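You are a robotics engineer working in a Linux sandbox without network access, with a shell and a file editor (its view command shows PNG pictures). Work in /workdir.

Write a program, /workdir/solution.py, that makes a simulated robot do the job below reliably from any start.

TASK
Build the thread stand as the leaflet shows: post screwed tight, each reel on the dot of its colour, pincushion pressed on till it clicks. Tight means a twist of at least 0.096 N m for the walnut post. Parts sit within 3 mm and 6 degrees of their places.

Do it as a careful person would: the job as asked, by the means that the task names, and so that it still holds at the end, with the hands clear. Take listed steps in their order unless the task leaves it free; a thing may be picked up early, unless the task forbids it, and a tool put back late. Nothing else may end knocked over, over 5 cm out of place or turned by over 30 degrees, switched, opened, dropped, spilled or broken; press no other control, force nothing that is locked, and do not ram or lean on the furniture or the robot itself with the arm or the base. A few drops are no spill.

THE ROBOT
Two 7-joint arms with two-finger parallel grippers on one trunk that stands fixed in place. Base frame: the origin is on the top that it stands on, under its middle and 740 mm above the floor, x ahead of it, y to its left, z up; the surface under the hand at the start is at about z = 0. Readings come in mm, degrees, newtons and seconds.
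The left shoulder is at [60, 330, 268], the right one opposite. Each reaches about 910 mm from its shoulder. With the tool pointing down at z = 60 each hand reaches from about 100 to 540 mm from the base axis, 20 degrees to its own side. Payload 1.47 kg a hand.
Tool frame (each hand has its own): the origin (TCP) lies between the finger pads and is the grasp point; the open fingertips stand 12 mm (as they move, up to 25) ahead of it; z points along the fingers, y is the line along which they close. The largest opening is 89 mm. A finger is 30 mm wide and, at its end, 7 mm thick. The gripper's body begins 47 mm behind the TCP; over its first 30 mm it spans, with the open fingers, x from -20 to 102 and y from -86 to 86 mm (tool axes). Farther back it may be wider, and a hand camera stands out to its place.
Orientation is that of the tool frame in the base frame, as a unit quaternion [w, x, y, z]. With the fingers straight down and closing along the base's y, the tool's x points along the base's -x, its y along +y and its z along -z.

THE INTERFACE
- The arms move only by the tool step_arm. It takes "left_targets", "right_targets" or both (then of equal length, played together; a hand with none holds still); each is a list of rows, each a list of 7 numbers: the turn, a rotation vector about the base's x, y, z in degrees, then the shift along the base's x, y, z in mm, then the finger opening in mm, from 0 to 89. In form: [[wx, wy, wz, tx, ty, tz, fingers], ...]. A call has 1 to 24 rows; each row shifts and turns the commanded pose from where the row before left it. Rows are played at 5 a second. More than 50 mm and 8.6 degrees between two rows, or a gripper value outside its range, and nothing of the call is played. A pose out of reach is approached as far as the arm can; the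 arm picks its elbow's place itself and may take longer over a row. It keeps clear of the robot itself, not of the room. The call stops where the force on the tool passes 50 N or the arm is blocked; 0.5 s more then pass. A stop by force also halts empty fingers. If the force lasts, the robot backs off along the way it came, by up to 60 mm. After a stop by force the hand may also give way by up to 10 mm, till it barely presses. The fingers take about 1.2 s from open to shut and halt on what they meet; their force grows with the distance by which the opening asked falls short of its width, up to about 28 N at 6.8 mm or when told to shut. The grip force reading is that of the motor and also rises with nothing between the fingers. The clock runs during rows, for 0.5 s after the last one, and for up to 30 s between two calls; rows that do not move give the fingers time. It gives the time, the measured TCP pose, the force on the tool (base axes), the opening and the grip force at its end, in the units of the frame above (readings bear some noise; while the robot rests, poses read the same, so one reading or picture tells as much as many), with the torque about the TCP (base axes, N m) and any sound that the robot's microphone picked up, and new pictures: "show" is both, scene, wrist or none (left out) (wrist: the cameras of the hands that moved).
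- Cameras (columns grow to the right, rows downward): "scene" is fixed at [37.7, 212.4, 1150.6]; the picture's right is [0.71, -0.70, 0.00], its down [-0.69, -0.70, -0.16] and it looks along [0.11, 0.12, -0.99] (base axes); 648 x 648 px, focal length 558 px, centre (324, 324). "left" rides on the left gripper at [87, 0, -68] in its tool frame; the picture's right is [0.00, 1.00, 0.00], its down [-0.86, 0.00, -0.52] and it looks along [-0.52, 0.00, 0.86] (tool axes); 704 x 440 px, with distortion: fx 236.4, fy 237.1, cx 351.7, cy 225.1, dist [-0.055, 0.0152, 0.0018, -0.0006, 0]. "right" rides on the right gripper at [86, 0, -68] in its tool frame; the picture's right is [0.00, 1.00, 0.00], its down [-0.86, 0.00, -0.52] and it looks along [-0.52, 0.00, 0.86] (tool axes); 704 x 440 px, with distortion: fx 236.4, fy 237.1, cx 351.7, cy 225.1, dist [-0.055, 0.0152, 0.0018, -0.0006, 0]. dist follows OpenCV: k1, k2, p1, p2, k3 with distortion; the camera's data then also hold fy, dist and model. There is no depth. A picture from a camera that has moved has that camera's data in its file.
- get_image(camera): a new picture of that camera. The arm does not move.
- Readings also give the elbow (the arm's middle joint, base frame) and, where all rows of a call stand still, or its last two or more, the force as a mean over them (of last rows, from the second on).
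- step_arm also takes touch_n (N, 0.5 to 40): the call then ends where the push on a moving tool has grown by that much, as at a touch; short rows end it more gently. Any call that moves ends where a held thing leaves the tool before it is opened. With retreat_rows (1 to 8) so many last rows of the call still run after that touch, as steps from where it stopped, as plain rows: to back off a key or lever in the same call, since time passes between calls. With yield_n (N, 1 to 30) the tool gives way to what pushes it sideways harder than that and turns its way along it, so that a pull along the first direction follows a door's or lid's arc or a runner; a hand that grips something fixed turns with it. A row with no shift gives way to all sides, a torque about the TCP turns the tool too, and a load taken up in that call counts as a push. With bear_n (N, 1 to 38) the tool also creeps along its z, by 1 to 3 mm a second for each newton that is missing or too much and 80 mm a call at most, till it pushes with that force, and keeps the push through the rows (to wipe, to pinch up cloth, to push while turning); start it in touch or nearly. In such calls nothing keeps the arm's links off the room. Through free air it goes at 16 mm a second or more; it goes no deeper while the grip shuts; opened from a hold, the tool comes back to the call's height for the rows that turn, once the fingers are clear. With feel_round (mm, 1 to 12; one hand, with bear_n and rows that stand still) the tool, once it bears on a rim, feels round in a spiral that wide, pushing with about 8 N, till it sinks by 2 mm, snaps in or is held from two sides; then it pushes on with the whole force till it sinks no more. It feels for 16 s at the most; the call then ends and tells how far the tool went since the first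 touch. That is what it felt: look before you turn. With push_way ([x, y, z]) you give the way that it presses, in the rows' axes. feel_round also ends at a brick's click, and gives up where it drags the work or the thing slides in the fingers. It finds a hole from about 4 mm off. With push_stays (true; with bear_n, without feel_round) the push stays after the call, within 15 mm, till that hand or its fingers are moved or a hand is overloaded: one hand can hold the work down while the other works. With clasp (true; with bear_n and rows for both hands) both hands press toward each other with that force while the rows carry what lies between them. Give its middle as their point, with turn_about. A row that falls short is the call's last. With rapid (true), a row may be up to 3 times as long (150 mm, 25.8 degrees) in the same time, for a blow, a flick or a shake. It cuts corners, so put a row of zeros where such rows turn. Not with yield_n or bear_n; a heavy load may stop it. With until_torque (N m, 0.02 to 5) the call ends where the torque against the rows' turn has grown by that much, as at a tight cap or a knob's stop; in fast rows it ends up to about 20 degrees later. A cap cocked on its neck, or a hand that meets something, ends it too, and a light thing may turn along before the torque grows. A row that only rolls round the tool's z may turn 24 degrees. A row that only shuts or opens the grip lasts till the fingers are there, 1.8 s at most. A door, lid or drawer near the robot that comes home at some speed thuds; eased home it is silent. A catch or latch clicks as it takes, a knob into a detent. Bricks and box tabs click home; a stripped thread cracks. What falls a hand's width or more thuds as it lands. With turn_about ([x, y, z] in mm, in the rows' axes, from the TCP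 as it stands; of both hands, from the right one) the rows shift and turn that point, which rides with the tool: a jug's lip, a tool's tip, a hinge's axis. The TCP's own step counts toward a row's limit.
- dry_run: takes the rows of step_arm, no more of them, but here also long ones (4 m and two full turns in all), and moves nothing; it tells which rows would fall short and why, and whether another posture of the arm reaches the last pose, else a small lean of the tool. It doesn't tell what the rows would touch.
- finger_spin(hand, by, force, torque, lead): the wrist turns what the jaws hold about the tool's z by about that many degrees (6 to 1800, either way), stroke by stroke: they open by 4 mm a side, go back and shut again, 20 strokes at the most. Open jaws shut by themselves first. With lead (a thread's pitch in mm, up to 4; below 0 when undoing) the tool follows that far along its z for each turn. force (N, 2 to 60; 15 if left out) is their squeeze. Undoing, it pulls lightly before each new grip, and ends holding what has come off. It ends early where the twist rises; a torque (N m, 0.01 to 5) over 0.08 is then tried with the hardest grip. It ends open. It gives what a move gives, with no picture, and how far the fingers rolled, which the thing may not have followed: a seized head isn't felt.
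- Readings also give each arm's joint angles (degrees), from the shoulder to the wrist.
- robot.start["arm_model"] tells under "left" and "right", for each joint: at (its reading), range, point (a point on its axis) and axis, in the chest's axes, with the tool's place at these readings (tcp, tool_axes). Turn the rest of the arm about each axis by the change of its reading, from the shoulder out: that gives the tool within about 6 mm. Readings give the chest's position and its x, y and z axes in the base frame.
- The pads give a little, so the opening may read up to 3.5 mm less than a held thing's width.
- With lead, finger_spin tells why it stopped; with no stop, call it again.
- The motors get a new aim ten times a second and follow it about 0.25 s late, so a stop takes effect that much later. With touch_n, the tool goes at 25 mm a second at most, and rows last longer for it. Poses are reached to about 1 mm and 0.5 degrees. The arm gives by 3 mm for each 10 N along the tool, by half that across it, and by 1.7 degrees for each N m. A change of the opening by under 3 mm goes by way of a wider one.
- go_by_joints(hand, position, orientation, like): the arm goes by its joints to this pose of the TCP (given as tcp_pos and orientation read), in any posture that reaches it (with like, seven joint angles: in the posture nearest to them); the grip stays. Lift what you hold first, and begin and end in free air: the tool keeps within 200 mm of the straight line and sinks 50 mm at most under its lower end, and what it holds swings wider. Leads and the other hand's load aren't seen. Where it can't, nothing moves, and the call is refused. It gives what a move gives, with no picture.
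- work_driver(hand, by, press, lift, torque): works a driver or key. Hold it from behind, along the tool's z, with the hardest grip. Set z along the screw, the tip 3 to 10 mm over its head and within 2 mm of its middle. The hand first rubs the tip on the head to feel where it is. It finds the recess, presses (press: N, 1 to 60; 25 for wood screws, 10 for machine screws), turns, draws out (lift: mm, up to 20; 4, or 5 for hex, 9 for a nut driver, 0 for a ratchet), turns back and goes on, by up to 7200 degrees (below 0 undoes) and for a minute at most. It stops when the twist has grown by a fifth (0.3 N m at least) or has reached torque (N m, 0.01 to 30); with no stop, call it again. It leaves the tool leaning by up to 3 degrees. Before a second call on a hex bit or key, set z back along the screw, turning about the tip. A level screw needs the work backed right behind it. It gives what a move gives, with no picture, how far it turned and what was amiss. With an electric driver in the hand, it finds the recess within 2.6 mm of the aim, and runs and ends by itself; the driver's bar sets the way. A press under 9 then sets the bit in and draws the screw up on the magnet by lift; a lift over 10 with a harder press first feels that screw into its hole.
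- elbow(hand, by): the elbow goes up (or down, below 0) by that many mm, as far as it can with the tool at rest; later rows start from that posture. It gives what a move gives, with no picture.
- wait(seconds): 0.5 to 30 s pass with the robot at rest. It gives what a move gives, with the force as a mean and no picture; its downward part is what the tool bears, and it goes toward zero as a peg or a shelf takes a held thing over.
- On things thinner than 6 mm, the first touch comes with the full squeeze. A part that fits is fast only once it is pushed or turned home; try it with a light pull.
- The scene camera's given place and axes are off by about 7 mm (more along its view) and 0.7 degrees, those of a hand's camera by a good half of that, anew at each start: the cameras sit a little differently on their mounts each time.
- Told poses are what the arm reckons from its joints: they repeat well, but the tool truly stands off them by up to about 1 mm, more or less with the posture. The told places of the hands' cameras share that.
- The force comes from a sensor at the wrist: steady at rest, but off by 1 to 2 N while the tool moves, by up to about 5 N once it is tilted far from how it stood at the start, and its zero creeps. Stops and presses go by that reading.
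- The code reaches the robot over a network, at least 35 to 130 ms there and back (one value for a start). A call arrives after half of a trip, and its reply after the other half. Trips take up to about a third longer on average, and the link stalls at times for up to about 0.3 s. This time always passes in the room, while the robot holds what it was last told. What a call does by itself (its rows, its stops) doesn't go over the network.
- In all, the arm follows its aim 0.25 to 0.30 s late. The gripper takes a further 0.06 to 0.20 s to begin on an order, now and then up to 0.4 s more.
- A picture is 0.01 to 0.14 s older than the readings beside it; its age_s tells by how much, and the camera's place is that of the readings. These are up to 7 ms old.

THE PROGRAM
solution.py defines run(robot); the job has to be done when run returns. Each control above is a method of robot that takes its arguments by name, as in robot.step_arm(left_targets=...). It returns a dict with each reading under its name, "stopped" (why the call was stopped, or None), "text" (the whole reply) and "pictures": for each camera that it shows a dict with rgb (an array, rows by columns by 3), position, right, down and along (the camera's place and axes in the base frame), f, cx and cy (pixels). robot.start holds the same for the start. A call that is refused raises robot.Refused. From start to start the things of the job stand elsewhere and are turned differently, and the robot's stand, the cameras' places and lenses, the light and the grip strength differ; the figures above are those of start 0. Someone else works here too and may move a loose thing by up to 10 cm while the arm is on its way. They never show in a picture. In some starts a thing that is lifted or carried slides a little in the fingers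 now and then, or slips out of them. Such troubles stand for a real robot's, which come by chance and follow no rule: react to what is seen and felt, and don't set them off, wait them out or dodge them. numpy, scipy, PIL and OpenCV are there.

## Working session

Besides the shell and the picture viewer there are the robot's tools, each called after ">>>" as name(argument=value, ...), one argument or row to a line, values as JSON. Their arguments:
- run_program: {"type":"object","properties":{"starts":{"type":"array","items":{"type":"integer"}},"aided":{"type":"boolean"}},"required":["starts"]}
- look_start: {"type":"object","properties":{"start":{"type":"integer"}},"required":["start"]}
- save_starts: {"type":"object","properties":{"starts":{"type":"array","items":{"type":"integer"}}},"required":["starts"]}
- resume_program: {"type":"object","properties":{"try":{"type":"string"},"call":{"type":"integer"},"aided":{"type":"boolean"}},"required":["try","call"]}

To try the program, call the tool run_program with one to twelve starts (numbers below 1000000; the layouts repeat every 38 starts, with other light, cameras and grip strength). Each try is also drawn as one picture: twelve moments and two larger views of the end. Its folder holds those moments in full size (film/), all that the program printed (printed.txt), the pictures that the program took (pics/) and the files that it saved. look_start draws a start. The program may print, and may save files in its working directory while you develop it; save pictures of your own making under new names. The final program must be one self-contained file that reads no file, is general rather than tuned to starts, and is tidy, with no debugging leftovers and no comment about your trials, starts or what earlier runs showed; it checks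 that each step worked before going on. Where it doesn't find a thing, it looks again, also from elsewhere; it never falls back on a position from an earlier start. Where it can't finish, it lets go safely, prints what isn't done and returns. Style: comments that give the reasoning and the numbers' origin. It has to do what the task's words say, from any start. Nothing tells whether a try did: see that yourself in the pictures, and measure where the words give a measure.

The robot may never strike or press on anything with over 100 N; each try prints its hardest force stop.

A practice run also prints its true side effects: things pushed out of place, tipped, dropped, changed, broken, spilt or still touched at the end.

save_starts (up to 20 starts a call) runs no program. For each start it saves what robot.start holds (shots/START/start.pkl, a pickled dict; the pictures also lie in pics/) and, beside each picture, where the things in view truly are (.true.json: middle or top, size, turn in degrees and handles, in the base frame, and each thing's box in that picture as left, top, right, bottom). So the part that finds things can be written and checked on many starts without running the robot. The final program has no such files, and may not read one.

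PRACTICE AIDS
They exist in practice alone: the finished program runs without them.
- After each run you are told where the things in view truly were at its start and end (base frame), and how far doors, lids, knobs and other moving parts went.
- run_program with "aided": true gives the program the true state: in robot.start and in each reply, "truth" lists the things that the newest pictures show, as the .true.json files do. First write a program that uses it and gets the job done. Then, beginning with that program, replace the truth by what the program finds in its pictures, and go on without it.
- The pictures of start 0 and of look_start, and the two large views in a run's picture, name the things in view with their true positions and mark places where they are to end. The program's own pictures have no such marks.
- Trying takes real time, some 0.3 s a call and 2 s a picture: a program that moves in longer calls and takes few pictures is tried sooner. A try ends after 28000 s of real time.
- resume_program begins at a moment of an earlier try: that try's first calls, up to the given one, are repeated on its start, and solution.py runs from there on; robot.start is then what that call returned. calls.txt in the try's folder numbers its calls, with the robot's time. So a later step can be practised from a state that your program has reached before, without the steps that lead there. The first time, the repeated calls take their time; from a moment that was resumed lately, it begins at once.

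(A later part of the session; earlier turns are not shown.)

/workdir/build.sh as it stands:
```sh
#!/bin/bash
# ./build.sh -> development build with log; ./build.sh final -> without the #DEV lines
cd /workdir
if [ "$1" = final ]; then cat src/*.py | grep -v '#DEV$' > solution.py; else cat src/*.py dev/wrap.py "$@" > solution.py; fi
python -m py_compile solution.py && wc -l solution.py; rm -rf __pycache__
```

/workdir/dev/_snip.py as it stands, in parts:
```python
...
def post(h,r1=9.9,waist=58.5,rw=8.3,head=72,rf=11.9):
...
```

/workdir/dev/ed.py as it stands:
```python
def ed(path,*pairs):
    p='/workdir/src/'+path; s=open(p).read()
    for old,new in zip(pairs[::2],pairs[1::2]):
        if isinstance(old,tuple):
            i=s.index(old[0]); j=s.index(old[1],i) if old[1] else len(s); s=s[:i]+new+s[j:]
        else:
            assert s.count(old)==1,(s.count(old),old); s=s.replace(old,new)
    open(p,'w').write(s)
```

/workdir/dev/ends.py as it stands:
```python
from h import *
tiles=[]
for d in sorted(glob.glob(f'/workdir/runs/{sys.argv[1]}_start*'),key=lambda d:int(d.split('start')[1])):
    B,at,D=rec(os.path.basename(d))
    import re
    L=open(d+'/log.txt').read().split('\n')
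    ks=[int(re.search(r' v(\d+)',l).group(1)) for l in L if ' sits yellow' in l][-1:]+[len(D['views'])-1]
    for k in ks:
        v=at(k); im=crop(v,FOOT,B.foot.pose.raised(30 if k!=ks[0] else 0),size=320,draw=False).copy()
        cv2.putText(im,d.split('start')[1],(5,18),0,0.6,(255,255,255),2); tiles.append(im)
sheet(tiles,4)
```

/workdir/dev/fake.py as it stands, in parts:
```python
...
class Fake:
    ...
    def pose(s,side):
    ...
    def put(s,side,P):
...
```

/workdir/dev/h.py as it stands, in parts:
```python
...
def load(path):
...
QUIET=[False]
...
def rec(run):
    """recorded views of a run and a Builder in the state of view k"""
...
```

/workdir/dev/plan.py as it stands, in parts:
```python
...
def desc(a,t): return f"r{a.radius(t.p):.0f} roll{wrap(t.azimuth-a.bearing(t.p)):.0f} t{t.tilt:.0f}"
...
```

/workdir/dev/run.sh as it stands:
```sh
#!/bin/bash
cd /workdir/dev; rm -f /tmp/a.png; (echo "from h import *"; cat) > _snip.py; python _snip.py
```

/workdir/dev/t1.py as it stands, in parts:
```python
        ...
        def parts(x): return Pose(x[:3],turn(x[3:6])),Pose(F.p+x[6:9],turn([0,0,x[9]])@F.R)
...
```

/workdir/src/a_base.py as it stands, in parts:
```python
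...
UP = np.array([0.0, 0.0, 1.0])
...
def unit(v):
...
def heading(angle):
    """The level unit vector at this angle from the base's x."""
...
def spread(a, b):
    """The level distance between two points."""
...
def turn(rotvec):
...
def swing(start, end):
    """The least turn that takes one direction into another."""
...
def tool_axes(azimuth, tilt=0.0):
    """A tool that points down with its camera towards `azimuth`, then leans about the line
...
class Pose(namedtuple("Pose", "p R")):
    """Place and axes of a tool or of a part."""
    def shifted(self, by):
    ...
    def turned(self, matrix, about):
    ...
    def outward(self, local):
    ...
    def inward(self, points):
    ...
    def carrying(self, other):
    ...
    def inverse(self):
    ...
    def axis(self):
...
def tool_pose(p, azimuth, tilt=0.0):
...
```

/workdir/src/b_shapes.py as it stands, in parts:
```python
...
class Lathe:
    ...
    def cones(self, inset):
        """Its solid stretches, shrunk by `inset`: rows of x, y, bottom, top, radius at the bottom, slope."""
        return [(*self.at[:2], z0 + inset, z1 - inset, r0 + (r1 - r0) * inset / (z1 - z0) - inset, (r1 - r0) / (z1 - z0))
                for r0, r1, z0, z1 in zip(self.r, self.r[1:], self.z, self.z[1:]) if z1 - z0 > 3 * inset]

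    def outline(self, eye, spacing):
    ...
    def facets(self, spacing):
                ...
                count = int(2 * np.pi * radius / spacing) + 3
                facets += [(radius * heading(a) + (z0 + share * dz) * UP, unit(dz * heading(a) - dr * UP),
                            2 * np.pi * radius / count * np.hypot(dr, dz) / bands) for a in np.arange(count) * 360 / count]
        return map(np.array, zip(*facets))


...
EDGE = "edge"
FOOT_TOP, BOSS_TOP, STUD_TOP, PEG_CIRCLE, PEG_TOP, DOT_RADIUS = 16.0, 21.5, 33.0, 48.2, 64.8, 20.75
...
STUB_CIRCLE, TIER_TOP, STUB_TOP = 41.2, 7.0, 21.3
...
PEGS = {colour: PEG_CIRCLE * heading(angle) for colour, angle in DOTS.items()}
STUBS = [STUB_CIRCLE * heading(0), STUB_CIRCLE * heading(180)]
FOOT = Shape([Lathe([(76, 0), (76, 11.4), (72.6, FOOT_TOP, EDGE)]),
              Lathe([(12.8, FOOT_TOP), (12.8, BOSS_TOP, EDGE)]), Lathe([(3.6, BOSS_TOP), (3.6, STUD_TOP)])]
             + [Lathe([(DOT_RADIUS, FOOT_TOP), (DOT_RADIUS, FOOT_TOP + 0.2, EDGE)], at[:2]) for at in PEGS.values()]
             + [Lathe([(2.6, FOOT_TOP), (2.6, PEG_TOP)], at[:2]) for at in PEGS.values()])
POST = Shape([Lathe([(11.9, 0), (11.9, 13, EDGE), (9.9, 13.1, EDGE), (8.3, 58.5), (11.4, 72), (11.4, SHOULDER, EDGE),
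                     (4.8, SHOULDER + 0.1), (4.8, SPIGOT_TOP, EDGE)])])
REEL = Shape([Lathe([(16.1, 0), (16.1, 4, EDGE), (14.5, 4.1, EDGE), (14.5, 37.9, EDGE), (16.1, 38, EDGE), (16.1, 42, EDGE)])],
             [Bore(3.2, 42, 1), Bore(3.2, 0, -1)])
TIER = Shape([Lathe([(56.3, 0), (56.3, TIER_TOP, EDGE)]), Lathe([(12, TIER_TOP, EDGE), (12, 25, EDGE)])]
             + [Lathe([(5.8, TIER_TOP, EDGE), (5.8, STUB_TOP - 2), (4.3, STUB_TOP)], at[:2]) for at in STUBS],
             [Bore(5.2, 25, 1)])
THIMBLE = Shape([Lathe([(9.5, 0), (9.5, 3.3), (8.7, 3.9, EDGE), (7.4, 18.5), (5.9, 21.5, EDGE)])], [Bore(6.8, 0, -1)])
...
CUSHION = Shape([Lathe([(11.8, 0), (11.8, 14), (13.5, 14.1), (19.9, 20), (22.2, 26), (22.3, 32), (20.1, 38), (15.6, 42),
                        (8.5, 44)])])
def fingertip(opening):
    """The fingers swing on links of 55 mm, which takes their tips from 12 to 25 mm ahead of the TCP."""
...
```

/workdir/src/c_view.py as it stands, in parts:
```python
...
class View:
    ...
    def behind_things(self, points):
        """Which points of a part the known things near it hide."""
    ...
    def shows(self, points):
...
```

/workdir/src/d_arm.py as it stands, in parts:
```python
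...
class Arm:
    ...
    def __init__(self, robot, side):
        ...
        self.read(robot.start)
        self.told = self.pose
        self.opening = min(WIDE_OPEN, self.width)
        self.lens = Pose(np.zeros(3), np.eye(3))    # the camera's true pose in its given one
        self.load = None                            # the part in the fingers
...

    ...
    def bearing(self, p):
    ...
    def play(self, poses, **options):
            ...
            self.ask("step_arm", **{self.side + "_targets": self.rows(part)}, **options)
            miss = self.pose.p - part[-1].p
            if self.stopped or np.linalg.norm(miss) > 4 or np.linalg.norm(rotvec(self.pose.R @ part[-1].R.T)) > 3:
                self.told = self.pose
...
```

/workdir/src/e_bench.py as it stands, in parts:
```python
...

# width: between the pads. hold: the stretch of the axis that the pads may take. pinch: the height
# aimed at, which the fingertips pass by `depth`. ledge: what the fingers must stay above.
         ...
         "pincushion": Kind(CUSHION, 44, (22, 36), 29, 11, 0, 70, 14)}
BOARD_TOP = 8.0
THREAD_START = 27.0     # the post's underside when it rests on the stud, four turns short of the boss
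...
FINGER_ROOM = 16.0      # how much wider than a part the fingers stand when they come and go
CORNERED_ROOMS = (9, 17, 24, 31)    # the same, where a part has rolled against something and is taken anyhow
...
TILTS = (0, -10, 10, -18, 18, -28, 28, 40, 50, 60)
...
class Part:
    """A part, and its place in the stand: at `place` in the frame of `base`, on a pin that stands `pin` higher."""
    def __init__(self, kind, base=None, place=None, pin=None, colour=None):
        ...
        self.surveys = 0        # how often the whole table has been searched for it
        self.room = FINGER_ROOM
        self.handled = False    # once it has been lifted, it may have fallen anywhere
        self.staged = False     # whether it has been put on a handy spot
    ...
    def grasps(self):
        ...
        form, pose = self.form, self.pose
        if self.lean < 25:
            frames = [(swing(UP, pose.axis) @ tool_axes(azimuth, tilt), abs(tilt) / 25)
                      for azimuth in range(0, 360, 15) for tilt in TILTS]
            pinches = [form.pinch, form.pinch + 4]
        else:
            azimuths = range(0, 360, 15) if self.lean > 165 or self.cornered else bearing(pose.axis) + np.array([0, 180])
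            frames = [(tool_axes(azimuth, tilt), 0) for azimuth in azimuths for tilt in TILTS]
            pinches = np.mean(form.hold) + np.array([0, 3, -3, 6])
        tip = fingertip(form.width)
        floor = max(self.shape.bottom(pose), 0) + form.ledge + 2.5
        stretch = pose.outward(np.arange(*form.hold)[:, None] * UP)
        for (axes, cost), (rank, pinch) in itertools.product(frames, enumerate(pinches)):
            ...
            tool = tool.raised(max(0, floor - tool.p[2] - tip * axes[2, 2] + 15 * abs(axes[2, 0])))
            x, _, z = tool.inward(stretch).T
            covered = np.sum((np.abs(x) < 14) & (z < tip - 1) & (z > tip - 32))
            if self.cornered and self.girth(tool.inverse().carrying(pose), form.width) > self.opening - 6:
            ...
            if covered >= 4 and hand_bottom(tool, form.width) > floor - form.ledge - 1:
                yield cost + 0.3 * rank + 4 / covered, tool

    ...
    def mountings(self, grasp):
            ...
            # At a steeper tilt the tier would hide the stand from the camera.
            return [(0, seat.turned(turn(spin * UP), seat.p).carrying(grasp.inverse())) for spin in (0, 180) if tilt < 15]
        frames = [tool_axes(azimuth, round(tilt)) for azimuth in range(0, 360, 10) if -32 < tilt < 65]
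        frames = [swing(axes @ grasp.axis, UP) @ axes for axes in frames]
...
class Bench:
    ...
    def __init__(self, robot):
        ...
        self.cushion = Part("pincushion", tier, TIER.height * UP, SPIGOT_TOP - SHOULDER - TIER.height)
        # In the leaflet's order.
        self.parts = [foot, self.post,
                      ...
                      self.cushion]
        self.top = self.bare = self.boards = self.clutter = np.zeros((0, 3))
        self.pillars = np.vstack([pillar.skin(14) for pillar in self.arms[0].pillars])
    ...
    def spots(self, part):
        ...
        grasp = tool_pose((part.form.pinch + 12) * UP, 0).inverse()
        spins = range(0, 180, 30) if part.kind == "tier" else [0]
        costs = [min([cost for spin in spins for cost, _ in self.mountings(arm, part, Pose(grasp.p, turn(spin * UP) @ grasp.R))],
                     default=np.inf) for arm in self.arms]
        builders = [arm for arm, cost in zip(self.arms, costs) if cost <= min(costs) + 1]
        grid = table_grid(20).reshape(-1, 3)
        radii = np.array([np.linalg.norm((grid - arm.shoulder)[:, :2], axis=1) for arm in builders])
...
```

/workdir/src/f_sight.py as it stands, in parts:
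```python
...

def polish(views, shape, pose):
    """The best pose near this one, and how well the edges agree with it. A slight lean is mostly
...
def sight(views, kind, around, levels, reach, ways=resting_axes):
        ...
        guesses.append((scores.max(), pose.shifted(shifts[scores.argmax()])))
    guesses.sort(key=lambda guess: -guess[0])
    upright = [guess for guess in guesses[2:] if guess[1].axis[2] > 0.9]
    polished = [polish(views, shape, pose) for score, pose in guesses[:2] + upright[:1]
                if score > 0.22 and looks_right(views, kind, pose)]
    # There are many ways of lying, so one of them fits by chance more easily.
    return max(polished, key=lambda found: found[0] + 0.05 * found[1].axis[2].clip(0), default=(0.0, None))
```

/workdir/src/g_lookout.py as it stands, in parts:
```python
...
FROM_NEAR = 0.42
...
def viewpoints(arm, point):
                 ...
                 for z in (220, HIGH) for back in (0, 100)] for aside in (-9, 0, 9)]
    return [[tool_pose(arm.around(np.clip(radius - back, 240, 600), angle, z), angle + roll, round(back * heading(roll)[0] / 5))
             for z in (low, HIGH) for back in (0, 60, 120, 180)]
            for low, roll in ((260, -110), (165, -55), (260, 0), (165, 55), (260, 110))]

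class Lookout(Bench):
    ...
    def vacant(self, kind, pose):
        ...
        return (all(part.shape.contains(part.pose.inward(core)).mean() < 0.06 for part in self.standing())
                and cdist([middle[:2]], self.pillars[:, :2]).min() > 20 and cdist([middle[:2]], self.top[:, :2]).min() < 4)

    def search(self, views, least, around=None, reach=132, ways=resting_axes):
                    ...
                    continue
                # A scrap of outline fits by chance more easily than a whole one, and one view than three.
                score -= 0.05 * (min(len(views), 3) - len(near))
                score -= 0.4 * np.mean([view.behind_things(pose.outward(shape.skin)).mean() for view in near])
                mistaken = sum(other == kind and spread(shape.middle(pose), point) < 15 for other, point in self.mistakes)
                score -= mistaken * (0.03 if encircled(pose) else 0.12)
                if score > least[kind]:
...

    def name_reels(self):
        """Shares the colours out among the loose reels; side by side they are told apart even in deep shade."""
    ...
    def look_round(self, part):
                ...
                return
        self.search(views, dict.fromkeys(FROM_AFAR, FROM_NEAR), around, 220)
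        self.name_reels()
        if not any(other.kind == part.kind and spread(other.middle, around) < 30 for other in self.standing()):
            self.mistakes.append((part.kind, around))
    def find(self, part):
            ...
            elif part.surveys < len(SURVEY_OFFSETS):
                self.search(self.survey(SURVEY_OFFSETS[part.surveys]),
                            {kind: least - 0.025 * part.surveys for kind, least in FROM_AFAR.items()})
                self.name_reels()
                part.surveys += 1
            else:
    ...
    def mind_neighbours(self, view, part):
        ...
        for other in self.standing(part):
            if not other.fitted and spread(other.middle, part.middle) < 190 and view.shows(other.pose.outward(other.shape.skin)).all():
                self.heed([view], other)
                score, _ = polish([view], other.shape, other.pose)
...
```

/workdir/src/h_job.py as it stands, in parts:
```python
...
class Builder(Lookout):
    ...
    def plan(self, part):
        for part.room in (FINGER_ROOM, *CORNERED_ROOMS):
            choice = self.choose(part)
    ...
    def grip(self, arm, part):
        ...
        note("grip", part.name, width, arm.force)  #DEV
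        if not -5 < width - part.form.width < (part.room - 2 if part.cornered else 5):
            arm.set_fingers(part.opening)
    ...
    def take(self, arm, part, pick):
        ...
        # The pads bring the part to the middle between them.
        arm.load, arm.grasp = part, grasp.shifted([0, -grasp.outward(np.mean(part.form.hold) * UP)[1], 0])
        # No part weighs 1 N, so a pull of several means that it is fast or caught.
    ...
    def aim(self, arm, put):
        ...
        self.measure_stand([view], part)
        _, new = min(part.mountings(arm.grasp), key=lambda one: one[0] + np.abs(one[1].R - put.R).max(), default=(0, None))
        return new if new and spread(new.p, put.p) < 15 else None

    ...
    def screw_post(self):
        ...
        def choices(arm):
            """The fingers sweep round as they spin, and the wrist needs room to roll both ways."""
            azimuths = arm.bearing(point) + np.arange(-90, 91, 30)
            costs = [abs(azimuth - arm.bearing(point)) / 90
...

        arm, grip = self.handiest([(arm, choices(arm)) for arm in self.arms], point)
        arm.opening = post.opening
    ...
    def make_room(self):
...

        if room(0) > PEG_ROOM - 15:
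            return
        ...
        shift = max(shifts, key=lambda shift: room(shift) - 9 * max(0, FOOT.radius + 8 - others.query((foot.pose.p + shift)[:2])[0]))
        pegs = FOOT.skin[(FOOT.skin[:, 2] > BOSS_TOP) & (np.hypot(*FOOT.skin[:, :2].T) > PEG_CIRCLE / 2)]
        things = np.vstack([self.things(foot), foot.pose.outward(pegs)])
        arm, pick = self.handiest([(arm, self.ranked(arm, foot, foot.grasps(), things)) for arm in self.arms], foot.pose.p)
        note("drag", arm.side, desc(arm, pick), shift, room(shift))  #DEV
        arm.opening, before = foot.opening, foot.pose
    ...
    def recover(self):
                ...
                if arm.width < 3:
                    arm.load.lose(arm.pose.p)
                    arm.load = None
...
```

```bash
cd /workdir/dev; cat > /tmp/e.py <<'EOF'
from ed import ed
ed('b_shapes.py',
"(11.9, 13, EDGE), (9.9, 13.1, EDGE)","(11.9, 16, EDGE), (9.8, 16.1, EDGE)")
ed('f_sight.py',
"def polish(views, shape, pose):",
'''def handicap(views, shape, pose):
    """A scrap of outline fits by chance more easily than a whole one: this much is taken off its agreement."""
    return 0.4 * np.mean([view.behind_things(pose.outward(shape.skin)).mean() for view in views] or 0)


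def polish(views, shape, pose):''',
("    guesses.sort(key=lambda guess: -guess[0])\n    upright",None),
'''    guesses.sort(key=lambda guess: -guess[0])
    count = 2 + len(ways) // 40
    upright = [guess for guess in guesses[count:] if guess[1].axis[2] > 0.9]
    polished = [polish(views, shape, pose) for score, pose in guesses[:count] + upright[:1]
                if score > 0.22 and looks_right(views, kind, pose)]
    # There are many ways of lying, so one of them fits by chance more easily.
    return max(polished, default=(0.0, None),
               key=lambda found: found[0] + 0.05 * found[1].axis[2].clip(0) - handicap(views, shape, found[1]))
''')
ed('g_lookout.py',
("                # A scrap of outline fits","                mistaken = "),
"""                # One view agrees by chance more easily than three.
                score -= 0.05 * (min(len(views), 3) - len(near)) + handicap(near, shape, pose)
""",
"    def name_reels(self):",
'''    def seek(self, part, views, least, *area):
        """Searches for all that is missing. If the part is not among it, it may lean on something."""
        self.search(views, least, *area)
        self.name_reels()
        if part.pose is None:
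            self.search(views, {part.kind: least[part.kind] + 0.05}, *area, ways=propped_axes)
            self.name_reels()

    def name_reels(self):''',
"""        self.search(views, dict.fromkeys(FROM_AFAR, FROM_NEAR), around, 220)
        self.name_reels()
""","""        self.seek(part, views, dict.fromkeys(FROM_AFAR, FROM_NEAR), around, 220)
""",
("                self.search(self.survey(SURVEY_OFFSETS[part.surveys]),","                part.surveys += 1"),
"""                self.seek(part, self.survey(SURVEY_OFFSETS[part.surveys]),
                          {kind: least - 0.025 * part.surveys for kind, least in FROM_AFAR.items()})
""")
EOF
PYTHONPATH=. python /tmp/e.py; cd ..; tail -5 src/f_sight.py | cat -A | tail -2 | cut -c1-60; head -3 src/g_lookout.py; dev/run.sh <<'EOF'
import time
B,at,D=rec('017_start123')
V=[at(k) for k in range(25,30)]
B.post.handled=True
QUIET[0]=True
def show(n=4): return [(float(m),p.tolist(),l) for m,p,l in B.dbg[:n]]
t=time.time(); B.post.pose=None
B.search(V,{'post':0.2},np.array([264,-51,0.]),220,propped_axes); print(show(),time.time()-t)
# chance fits: an extra part of each kind is sought although all are known
for kind in ('thimble','reel','pincushion','tier','post'):
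    extra=Part(kind,B.foot,np.zeros(3),0,'red' if kind=='reel' else None); extra.handled=True; B.parts.append(extra)
    for ways in (resting_axes,propped_axes):
        t=time.time(); extra.pose=None; B.search(V,{kind:0.2},np.array([264,-51,0.]),220,ways); print(kind,ways.__name__,show(3),round(time.time()-t))
    B.parts.pop()
EOF
```

```text
    return max(polished, default=(0.0, None),$
               key=lambda found: found[0] + 0.05 * found[1].


# ---------------------------------------------------------------- keeping track of the parts
[(0.58, [207.0, -236.0, 49.0], 56), (0.33, [224.0, -207.0, 61.0], 152), (0.33, [224.0, -207.0, 61.0], 152), (0.33, [211.0, -203.0, 58.0], 20)] 65.6498212814331
thimble resting_axes [(0.33, [191.0, 174.0, 24.0], 98), (0.28, [204.0, -170.0, 16.0], 98), (0.24, [208.0, -175.0, 16.0], 98)] 8
thimble propped_axes [(0.39, [201.0, -175.0, 13.0], 21), (0.34, [206.0, -176.0, 12.0], 24), (0.32, [199.0, -179.0, 14.0], 41)] 34
reel resting_axes [(0.48, [84.0, 1.0, 20.0], 0)] 4
reel propped_axes [(0.42, [221.0, 158.0, 41.0], 23)] 13
pincushion resting_axes [(0.28, [86.0, -17.0, 20.0], 71)] 4
pincushion propped_axes [(0.32, [95.0, -10.0, 24.0], 39)] 16
tier resting_axes [] 6
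tier propped_axes [(0.4, [249.0, 168.0, 45.0], 22), (0.22, [198.0, -178.0, 50.0], 52), (0.22, [77.0, -0.0, 52.0], 51)] 38
post resting_axes [] 6
post propped_axes [(0.29, [222.0, -187.0, 60.0], 155), (0.29, [224.0, -207.0, 61.0], 152)] 56
```

```bash
cd /workdir/dev; cat > /tmp/e.py <<'EOF'
from ed import ed
ed('e_bench.py',
("# width: between the pads.","BOARD_TOP = 8.0"),
'''# width: between the pads. holds: the stretches of the axis that the pads may take, the best first.
# pinch: the height aimed at, which the fingertips pass by `depth`. ledge: what the fingers must stay above.
# lying: the axis' lean when it has fallen over. steady: a lean from which it surely falls upright,
# two thirds of the angle at which its middle would pass the edge of its base.
# wobble: how many degrees it may lean towards a pad, as they only touch it on a narrow rim.
# slack: how far it can slip down and still be caught; the post is, by its spigot.
Kind = namedtuple("Kind", "shape width holds pinch depth ledge lying steady wobble slack", defaults=(0.1, 0))
KINDS = {"foot": Kind(FOOT, 7, [(23, 33)], 29, 5, BOSS_TOP, None, 0),
         "post": Kind(POST, 23, [(60, 75), (22, 50), (0, 16)], 73.5, 12, 0, 90, 9, wobble=2.5, slack=40),
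         "reel": Kind(REEL, 32, [(4, 42)], 32, 12, 0, 90, 24),
         "tier": Kind(TIER, 24, [(8, 25)], 18, 8, TIER_TOP, None, 18),
         "thimble": Kind(THIMBLE, 17, [(4, 19)], 13, 8, 0, 98, 28),
         "pincushion": Kind(CUSHION, 44, [(22, 36)], 29, 11, 0, 70, 14)}
''',
"        self.room = FINGER_ROOM\n","        self.room, self.hold = FINGER_ROOM, self.form.holds[0]\n",
"pinches = np.mean(form.hold) + ","pinches = np.mean(self.hold) + ",
"np.arange(*form.hold)","np.arange(*self.hold)",
"""            azimuths = range(0, 360, 15) if self.lean > 165 or self.cornered else bearing(pose.axis) + np.array([0, 180])
""","""            any_way = self.lean > 165 or self.cornered
            azimuths = range(0, 360, 15) if any_way else bearing(pose.axis) + np.array([0, 180])
""")
ed('h_job.py',
"        for part.room in (FINGER_ROOM, *CORNERED_ROOMS):","        for part.room, part.hold in itertools.product((FINGER_ROOM, *CORNERED_ROOMS), part.form.holds):",
"        if not -5 < width - part.form.width < (part.room - 2 if part.cornered else 5):",
"        if not max(3, part.form.width - 7) < width < part.form.width + (part.room - 2 if part.cornered else 5):",
"np.mean(part.form.hold)","np.mean(part.hold)",
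"arm.load.lose(arm.pose.p)","arm.load.lose(arm.lately)")
ed('d_arm.py',
"        self.told = self.pose\n        self.opening","        self.told = self.pose\n        self.lately = self.pose.p                   # where it was a moment before it last came to rest\n        self.opening",
"""            miss = self.pose.p - part[-1].p
""","""            # Fingers take some rows' time to shut, so a part is lost that much before it is missed.
            reached = k + np.argmin([np.linalg.norm(pose.p - self.pose.p) for pose in part])
            if len(poses) > 4:
                self.lately = poses[max(0, reached - 3)].p
            miss = self.pose.p - part[-1].p
""")
EOF
PYTHONPATH=. python /tmp/e.py; cd ..; grep -n "\.hold\b" src/*.py dev/fake.py dev/plan.py | cut -c1-140; dev/run.sh <<'EOF'
B,at,D=rec('017_start123')
V=[at(k) for k in range(25,30)]
B.post.handled=True; QUIET[0]=True
ax=turn(58*heading(-82+90)); B.post.pose=Pose(np.array([207.3,-235.7,48.7])-56*ax[:,2],ax); P=B.post
for P.room,P.hold in itertools.product((16,9),P.form.holds):
    spots=B.spots(P)
    for arm in B.arms:
        for direct in (True,False):
            o=B.transfers(arm,P,(lambda g:B.mountings(arm,P,g)) if direct else (lambda g:B.settings(arm,P,g,spots)))
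            print(P.room,P.hold,arm.side,direct,len(o),o and (round(o[0][0],1),desc(arm,o[0][1]),desc(arm,o[0][2]),o[0][2].p.round()))
EOF
```

```text
src/e_bench.py:48:        self.room, self.hold = FINGER_ROOM, self.form.holds[0]
src/e_bench.py:107:            pinches = np.mean(self.hold) + np.array([0, 3, -3, 6])
src/e_bench.py:110:        stretch = pose.outward(np.arange(*self.hold)[:, None] * UP)
src/h_job.py:82:        for part.room, part.hold in itertools.product((FINGER_ROOM, *CORNERED_ROOMS), part.form.holds):
src/h_job.py:129:        arm.load, arm.grasp = part, grasp.shifted([0, -grasp.outward(np.mean(part.hold) * UP)[1], 0])
16 (60, 75) left True 10 (np.float64(5.9), 'r599 roll-6 t0', 'r224 roll-67 t58', array([248., 209., 107.]))
16 (60, 75) left False 18 (np.float64(5.5), 'r599 roll-6 t0', 'r667 roll-34 t58', array([ 332., -279.,   80.]))
16 (60, 75) right True 0 []
16 (60, 75) right False 18 (np.float64(18.7), 'r171 roll69 t-18', 'r271 roll73 t-28', array([ 329., -297.,   69.]))
16 (22, 50) left True 104 (np.float64(1.7), 'r570 roll-7 t-10', 'r224 roll68 t48', array([238., 193.,  72.]))
16 (22, 50) left False 408 (np.float64(1.4), 'r570 roll-7 t-10', 'r668 roll-34 t48', array([ 332., -281.,   45.]))
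16 (22, 50) right True 0 []
16 (22, 50) right False 108 (np.float64(14.4), 'r187 roll58 t-28', 'r282 roll67 t-28', array([ 334., -265.,   39.]))
16 (0, 16) left True 91 (np.float64(3.1), 'r551 roll-7 t-18', 'r226 roll78 t40', array([238., 191.,  49.]))
16 (0, 16) left False 504 (np.float64(5.2), 'r549 roll-7 t0', 'r667 roll-34 t58', array([ 332., -279.,   27.]))
16 (0, 16) right True 0 []
16 (0, 16) right False 200 (np.float64(8.6), 'r194 roll-125 t10', 'r336 roll-59 t60', array([ 377., -219.,   27.]))
9 (60, 75) left True 9 (np.float64(6.0), 'r599 roll1 t0', 'r223 roll-57 t58', array([247., 209., 107.]))
9 (60, 75) left False 6 (np.float64(7.0), 'r599 roll1 t0', 'r666 roll-34 t58', array([ 330., -279.,   81.]))
9 (60, 75) right True 0 []
9 (60, 75) right False 0 []
9 (22, 50) left True 52 (np.float64(2.2), 'r574 roll0 t-18', 'r227 roll-77 t40', array([250., 206.,  76.]))
9 (22, 50) left False 240 (np.float64(3.4), 'r574 roll0 t-18', 'r670 roll-34 t40', array([ 333., -282.,   50.]))
9 (22, 50) right True 0 []
9 (22, 50) right False 90 (np.float64(14.0), 'r185 roll66 t-28', 'r275 roll87 t-28', array([ 328., -267.,   40.]))
9 (0, 16) left True 55 (np.float64(4.2), 'r551 roll-0 t-18', 'r229 roll-87 t40', array([253., 207.,  49.]))
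9 (0, 16) left False 494 (np.float64(6.9), 'r551 roll-0 t-18', 'r670 roll-34 t40', array([ 336., -280.,   30.]))
9 (0, 16) right True 32 (np.float64(5.9), 'r188 roll65 t50', 'r559 roll-80 t-8', array([251., 196.,  56.]))
9 (0, 16) right False 240 (np.float64(7.3), 'r188 roll65 t50', 'r278 roll-7 t-8', array([ 335., -294.,   30.]))
```

```bash
cd /workdir/dev; cat > /tmp/e.py <<'EOF'
from ed import ed
ed('e_bench.py',
"        self.room, self.hold = FINGER_ROOM, self.form.holds[0]\n","        self.room = FINGER_ROOM\n",
"            pinches = [form.pinch, form.pinch + 4]\n",
"            pinches = [(0, form.pinch, form.holds[0]), (0.3, form.pinch + 4, form.holds[0])]\n",
"            pinches = np.mean(self.hold) + np.array([0, 3, -3, 6])\n",
"""            pinches = [(0.3 * rank + 1.5 * (hold != form.holds[0]), np.mean(hold) + offset, hold)
                       for hold in form.holds for rank, offset in enumerate((0, 3, -3, 6))]
""",
"""        stretch = pose.outward(np.arange(*self.hold)[:, None] * UP)
        for (axes, cost), (rank, pinch) in itertools.product(frames, enumerate(pinches)):
""","""        for (axes, cost), (more, pinch, hold) in itertools.product(frames, pinches):
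""",
"            x, _, z = tool.inward(stretch).T\n","            x, _, z = tool.inward(pose.outward(np.arange(*hold)[:, None] * UP)).T\n",
"yield cost + 0.3 * rank + 4 / covered, tool","yield cost + more + 4 / covered, tool")
ed('h_job.py',
"        for part.room, part.hold in itertools.product((FINGER_ROOM, *CORNERED_ROOMS), part.form.holds):","        for part.room in (FINGER_ROOM, *CORNERED_ROOMS):",
"""        arm.load, arm.grasp = part, grasp.shifted([0, -grasp.outward(np.mean(part.hold) * UP)[1], 0])
""","""        pinched = grasp.outward(grasp.inward((fingertip(arm.width) - 8) * UP)[2] * UP)
        arm.load, arm.grasp = part, grasp.shifted([0, -pinched[1], 0])
""")
EOF
PYTHONPATH=. python /tmp/e.py; cd ..; ./build.sh; sed -n 130,142p runs/017_start123/calls.txt | cut -c1-150
```

```text
2127 solution.py
130 187.8 s step_arm
131 187.9 s get_image
132 191.4 s step_arm
133 192.8 s step_arm
134 193.8 s step_arm
135 195.3 s step_arm
136 195.4 s dry_run
137 195.5 s dry_run
138 197.5 s step_arm
139 198.9 s step_arm
140 199.7 s step_arm
141 199.8 s dry_run
142 201.2 s step_arm
```

>>> resume_program(
  try="017_start123",
  call=140,
  aided=true,
)

```text
start 123: the program ran to its end; ended at 1344 s after 683 calls; force stops 0; side effects: none; picture: runs/018_start123/film.png
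truly, at the start (base frame, mm): iron stand foot middle [245.0, 200.0, 33.0], turned -90.0 degrees; cotton reel middle [369.0, 566.0, 21.0], turned 149.0 degrees; cotton reel middle [195.0, 560.0, 29.0], turned 8.0 degrees; cotton reel middle [12.0, 639.0, 21.0], turned -87.0 degrees; cotton reel middle [390.0, 475.0, 21.0], turned 133.0 degrees; round tier middle [231.0, 30.0, 21.0], turned -90.0 degrees; steel thimble middle [312.0, 614.0, 11.0], turned -40.0 degrees; steel thimble middle [336.0, 435.0, 11.0], turned -110.0 degrees; walnut post middle [201.0, -175.0, 64.0], turned -90.0 degrees; pincushion middle [215.0, -254.0, 22.0], turned -13.0 degrees; thread stand leaflet middle [612.0, 180.0, 133.0], turned -92.0 degrees; tier board middle [231.0, -55.0, 10.0], turned -90.0 degrees; spool board middle [205.0, 480.0, 4.0], turned -90.0 degrees; gingham napkin middle [559.0, -197.0, 20.0], its own corners [[464.0, -145.0, 1.0], [502.0, -244.0, 1.0], [565.0, -322.0, 1.0], [677.0, -142.0, 2.0]], 23% lying open
truly, at the end (base frame, mm): 
the left arm stopped on its way: stopped in row 20 (left hand): the held thing left the tool; the commanded pose is now the measured one; trying again
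the left arm stopped on its way: stopped in row 21 (left hand): the held thing left the tool; the commanded pose is now the measured one; trying again
the yellow reel is not where it was seen; trying again
The thread stand is built.
```

```bash
cd /workdir; cut -c1-170 runs/018_start123/log.txt | grep -v " dry \| reach " | sed -n 1,64p; python dev/sum.py 018; cd dev; python ends.py 018
```

```text
237s #36 v7 swings 125 90 [246.0 198.9 -0.0]
298s #85 v17 cal right 5 0.84 [246.8 199.1 0.0] [0.6 2.7 -10.7] [-0.3 -0.0 0.3]
339s #111 v22 cal left 5 0.85 [246.1 198.2 0.0] [-0.3 -1.8 2.2] [-0.0 -0.2 -0.2]
339s #111 v22 found tier  0.88 [232.0 27.4 20.4] 0.00 [0.0 0.0 0.0 0.0]
339s #111 v22 found pincushion  0.67 [216.1 -255.3 24.3] 0.00 [0.0 0.0 0.0 0.0]
339s #111 v22 found green reel  1.01 [391.5 473.6 22.1] 0.00 [-3.7 31.7 3.7 -31.7]
339s #111 v22 found blue reel  1.00 [12.7 638.5 21.3] 0.00 [28.6 5.0 -28.6 -5.0]
339s #111 v22 found red reel  0.93 [196.6 559.3 29.9] 0.00 [7.8 -19.7 -7.8 19.7]
339s #111 v22 found yellow reel  0.91 [370.3 565.3 22.1] 0.00 [-61.2 -12.7 61.2 12.7]
339s #111 v22 found thimble  0.69 [337.9 434.7 10.8] 0.00 [0.0 0.0 0.0 0.0]
339s #111 v22 found thimble ? 0.54 [313.9 613.0 11.5] 0.00 [0.0 0.0 0.0 0.0]
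423s #165 v35 found post ? 0.44 [208.5 -235.8 51.2] 54.96 [0.0 0.0 0.0 0.0]
477s #185 v40 found post  0.52 [206.7 -235.0 47.4] 56.29 [0.0 0.0 0.0 0.0]
531s #202 v40 plan post left False 16.00 3.09 r565 th-75 roll-6 t0
534s #205 v41 examine post 0.66 0.59 [206.3 -236.3 48.4] 56.45
534s #205 v41 neighbour pincushion 0.78
535s #207 v42 examine post 0.69 0.66 [206.5 -236.7 49.6] 56.27
541s #209 v42 grip post 21.30 [-0.3 0.2 0.5]
542s #210 v42 WIDTH post 21.30 18.40 [203.5 -217.0 59.9] 
543s #212 v42 set down post r667 th-66 roll-34 t56 [332.0 -278.9 40.1]
546s #215 v43 grasp post 0.00 0.44 18.40 [1.0 -1.0 -9.0] [-0.9 1.8 -0.0]
553s #217 v43 set [0.2 -0.4 -2.0] [0.6 -0.2 -0.5] stopped in row 12 (left hand): the force on the tool changed
566s #227 v43 plan post left True 16.00 0.73 r676 th-66 roll66 t0
569s #231 v44 examine post 0.72 0.65 [331.4 -290.5 56.0] 0.00
571s #233 v45 examine post 0.76 0.73 [331.3 -290.3 55.7] 0.00
576s #235 v45 grip post 22.80 [-0.2 0.0 0.3]
578s #238 v45 mount post r228 th-35 roll-85 t0
583s #240 v45 WIDTH post 22.80 0.00 [291.8 129.2 220.1] stopped in row 20 (left hand): the held thing left the tool; the commanded pose is now the
583s #240 v45 SOUND heard: thud
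583s #240 v45 SETBACK the left arm stopped on its way: stopped in row 20 (left hand): the held thing left the tool; the commanded pose is now the measured one
599s #257 v50 found post ? 0.58 [290.3 -96.5 17.6] 85.97 [0.0 0.0 0.0 0.0]
650s #282 v55 found post  0.62 [290.6 -94.5 17.8] 84.01 [0.0 0.0 0.0 0.0]
697s #295 v55 plan post left False 16.00 5.39 r488 th-58 roll78 t60
703s #298 v56 examine post 0.54 0.47 [291.6 -95.2 16.6] 83.81
705s #300 v57 examine post 0.58 0.54 [291.0 -95.2 16.0] 85.99
708s #302 v57 grip post 23.20 [-0.3 -1.2 0.9]
711s #305 v57 set down post r530 th-53 roll-107 t-26 [376.7 -95.0 30.5]
718s #309 v58 grasp post 0.65 0.65 23.20 [1.1 -1.8 1.2] [0.3 -0.0 -0.1]
723s #311 v58 set [-0.2 -0.5 1.2] [-0.6 -0.1 1.0] stopped in row 10 (left hand): the force on the tool changed
727s #315 v58 plan post left True 16.00 0.75 r536 th-52 roll-113 t-10
731s #318 v59 examine post 0.79 0.72 [391.9 -92.1 54.9] 0.00
732s #320 v60 examine post 0.79 0.73 [391.7 -91.7 55.0] 0.00
738s #322 v60 grip post 22.40 [-0.3 -0.1 0.8]
740s #325 v60 mount post r229 th-35 roll35 t-10
747s #329 v61 grasp post 0.65 0.65 22.40 [-0.8 2.1 -0.5] [0.5 -0.0 -0.1]
747s #329 v61 stand foot 0.81 [-0.5 -0.4 -0.4] [-0.0 0.0 0.0]
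751s #332 v62 grasp post 0.71 0.71 22.40 [0.5 -0.2 -0.9] [-0.1 -0.0 0.0]
751s #332 v62 stand foot 0.86 [-0.3 0.1 -0.2] [-0.1 -0.2 0.0]
753s #334 v62 aim [0.1 -0.4 9.0] [-0.1 -0.1 -0.0]
755s #335 v62 slide post [-0.4 0.4 -0.5] [0.2 -0.3 0.9] 22.40 stopped in row 7 (left hand): the force 
759s #338 v63 stand foot 0.79 [0.0 0.2 -0.3] [-0.0 0.0 -0.1]
759s #338 v63 sits post 0.52 [0.3 0.0 -0.2] [0.0 -0.0 -0.0]
761s #342 v64 stand foot 0.83 [0.4 -0.0 -0.1] [-0.1 -0.0 -0.0]
761s #342 v64 sits post 0.67 [0.4 -0.4 -0.0] [0.0 -0.0 0.0]
817s #345 v64 spin [-1.1 1.3 -4.1] fingers rolled: 900.0 | strokes: 6
863s #346 v64 spin [-0.4 1.5 -6.0] fingers rolled: 510.0 | strokes: 5 | stopped: the twist at the wrist rose to the torque asked for
866s #349 v65 stand foot 0.87 [0.1 -0.6 -0.2] [-0.0 -0.1 0.0]
866s #349 v65 sits post 0.73 [-0.8 -0.2 0.5] [0.0 0.0 -0.0]
880s #357 v65 plan green reel left True 16.00 0.59 r312 th98 roll-98 t-10
884s #360 v66 examine green reel 0.87 0.80 [11.3 638.6 20.6] 0.00
884s #360 v66 tint [28.1 4.8 -28.1 -4.8]
886s #362 v67 examine green reel 0.83 0.74 [11.8 638.2 21.6] 0.00
886s #362 v67 tint [30.9 5.9 -30.9 -5.9]
889s #364 v67 grip green reel 31.90 [0.1 -0.1 0.6]
== 123 (L9) 1344s #683 v122 END [] cpu 745.77
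    542s v42 WIDTH post 21.30 18.40 [203.5 -217.0 59.9] 
    583s v45 WIDTH post 22.80 0.00 [291.8 129.2 220.1] stopped in row 20 (left hand): the held thing left the tool; the commanded pose
    583s v45 SOUND heard: thud
    583s v45 ! the left arm stopped on its way: stopped in row 20 (left hand): the held thing left the tool; the commanded pose is now
    974s v77 WIDTH red reel 31.90 0.00 [388.9 109.3 75.5] stopped in row 21 (left hand): the held thing left the tool; the commanded p
    974s v77 SOUND heard: thud
    974s v77 ! the left arm stopped on its way: stopped in row 21 (left hand): the held thing left the tool; the commanded pose is now
    1133s v92 ! the yellow reel is not where it was seen
    1328s v121 feel [-1.5 0.1 0.1] [-0.8 1.7 5.8] left joints allow a turn about the tool's z of: [280.0, -150.0] | the left tool went
```

View /tmp/a.png

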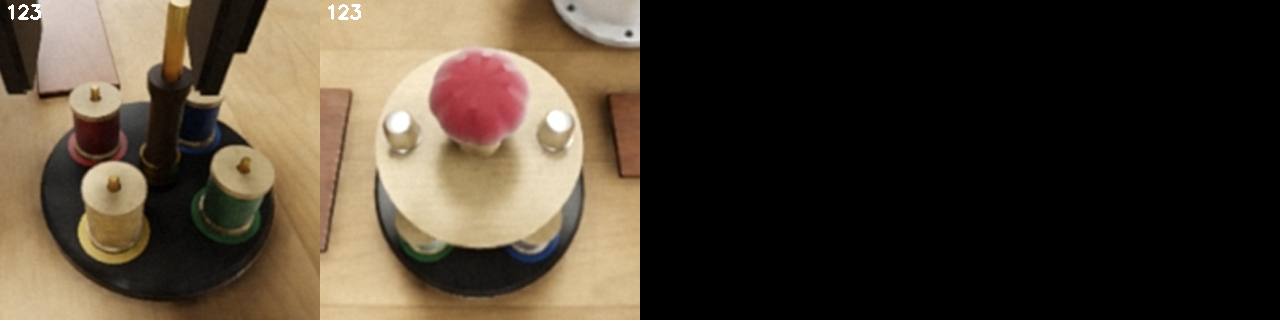

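```bash
cd /workdir/dev; cat > /tmp/e.py <<'EOF'
from ed import ed
ed('b_shapes.py',
"""        return [(*self.at[:2], z0 + inset, z1 - inset, r0 + (r1 - r0) * inset / (z1 - z0) - inset, (r1 - r0) / (z1 - z0))
                for r0, r1, z0, z1 in zip(self.r, self.r[1:], self.z, self.z[1:]) if z1 - z0 > 3 * inset]
""","""        return [(*self.at[:2], z + inset, z + dz - inset, r + dr / dz * inset - inset, dr / dz)
                for r, z, dr, dz in zip(self.r, self.z, np.diff(self.r), np.diff(self.z)) if dz > 3 * inset]
""",
"""                facets += [(radius * heading(a) + (z0 + share * dz) * UP, unit(dz * heading(a) - dr * UP),
                            2 * np.pi * radius / count * np.hypot(dr, dz) / bands) for a in np.arange(count) * 360 / count]
""","""                area = 2 * np.pi * radius / count * np.hypot(dr, dz) / bands
                facets += [(radius * heading(a) + (z0 + share * dz) * UP, unit(dz * heading(a) - dr * UP), area)
                           for a in np.arange(count) * 360 / count]
""",
"""(14.5, 37.9, EDGE), (16.1, 38, EDGE), (16.1, 42, EDGE)])],
             [Bore""","""(14.5, 37.9, EDGE), (16.1, 38, EDGE),
                     (16.1, 42, EDGE)])], [Bore""")
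ed('e_bench.py',
("        if self.lean < 25:\n            frames","            pinches = [(0, form.pinch"),
"""        if self.lean < 25 or self.kind == "tier":
            # However the tier leans, its disc only lets the fingers at the hub from along its axis.
            frames = [(swing(UP, pose.axis) @ tool_axes(azimuth, tilt), abs(tilt) / 25)
                      for azimuth in range(0, 360, 15) for tilt in (TILTS if self.lean < 25 else [0])]
""",
"""            return [(0, seat.turned(turn(spin * UP), seat.p).carrying(grasp.inverse())) for spin in (0, 180) if tilt < 15]
""","""            spins = (0, 180) if tilt < 15 else ()
            return [(0, seat.turned(turn(spin * UP), seat.p).carrying(grasp.inverse())) for spin in spins]
""",
("        # In the leaflet's order.","        self.top = "),
"""        reels = [Part("reel", foot, peg + FOOT_TOP * UP, PEG_TOP - FOOT_TOP, colour) for colour, peg in PEGS.items()]
        thimbles = [Part("thimble", tier, stub + TIER_TOP * UP, STUB_TOP - TIER_TOP) for stub in STUBS]
        self.parts = [foot, self.post, *reels, tier, *thimbles, self.cushion]   # in the leaflet's order
""",
("""        spins = range(0, 180, 30) if part.kind""","        builders = "),
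"""        spins = range(0, 180, 30) if part.kind == "tier" else [0]
        grasps = [Pose(grasp.p, turn(spin * UP) @ grasp.R) for spin in spins]
        costs = [min([cost for grasp in grasps for cost, _ in self.mountings(arm, part, grasp)], default=np.inf)
                 for arm in self.arms]
""")
ed('g_lookout.py',
"""angle, z), angle + roll, round(back * heading(roll)[0] / 5))
""","""angle, z),
                       angle + roll, round(back * heading(roll)[0] / 5))
""",
"""min() > 20 and cdist([middle[:2]], self.top""","""min() > 20
                and cdist([middle[:2]], self.top""",
"""                mistaken = sum(other == kind and spread(shape.middle(pose), point) < 15 for other, point in self.mistakes)
""","""                mistaken = sum(spread(shape.middle(pose), point) < 15 for what, point in self.mistakes if what == kind)
""",
"""            if not other.fitted and spread(other.middle, part.middle) < 190 and view.shows(other.pose.outward(other.shape.skin)).all():
""","""            near = not other.fitted and spread(other.middle, part.middle) < 190
            if near and view.shows(other.pose.outward(other.shape.skin)).all():
""")
ed('h_job.py',
"""np.abs(one[1].R - put.R).max(), default=(0, None))""","""np.abs(one[1].R - put.R).max(),
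                     default=(0, None))""",
("            azimuths = arm.bearing(point) + np.arange(-90, 91, 30)","        arm, grip = self.handiest"),
"""            def cost(azimuth):
                rolled = [tool_pose(point, azimuth + roll) for roll in (-60, 0, 60)]
                return sum(self.hindrance(arm, tool, post.opening, things) for tool in rolled)

            ahead = arm.bearing(point)
            return sorted([(abs(aside) / 90 + cost(ahead + aside), tool_pose(point, ahead + aside))
                           for aside in range(-90, 91, 30)], key=lambda choice: choice[0])

""",
("        if room(0) > PEG_ROOM - 15:","        pegs = FOOT.skin"),
"""        def crowding(shift):
            return max(0, FOOT.radius + 8 - others.query((foot.pose.p + shift)[:2])[0])

        if room(0) > PEG_ROOM - 15:
            return
        others = cKDTree(np.vstack([self.things(foot), self.clutter])[:, :2])
        shifts = [self.foot_found - foot.pose.p + length * heading(angle)
                  for angle in range(0, 360, 10) for length in (0, MOST_DRAG - 10, MOST_DRAG)]
        shift = max(shifts, key=lambda shift: room(shift) - 9 * crowding(shift))
""",
"""        arm, pick = self.handiest([(arm, self.ranked(arm, foot, foot.grasps(), things)) for arm in self.arms], foot.pose.p)
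""","""        offers = [(arm, self.ranked(arm, foot, foot.grasps(), things)) for arm in self.arms]
        arm, pick = self.handiest(offers, foot.pose.p)
""")
EOF
PYTHONPATH=. python /tmp/e.py; cd ..; awk 'length>120 {print FILENAME":"FNR": "$0}' src/*.py | grep -v '#DEV$'; ./build.sh; cd dev; python fake.py 25 2>&1 | head -4
```

```text
2140 solution.py
25 363 []
drag left r595 roll77 t0 [39.5 14.4 0.0] 152.69
plan post right True 16.00 0.73 r309 roll72 t-10
mount post r200 roll-28 t-10
```

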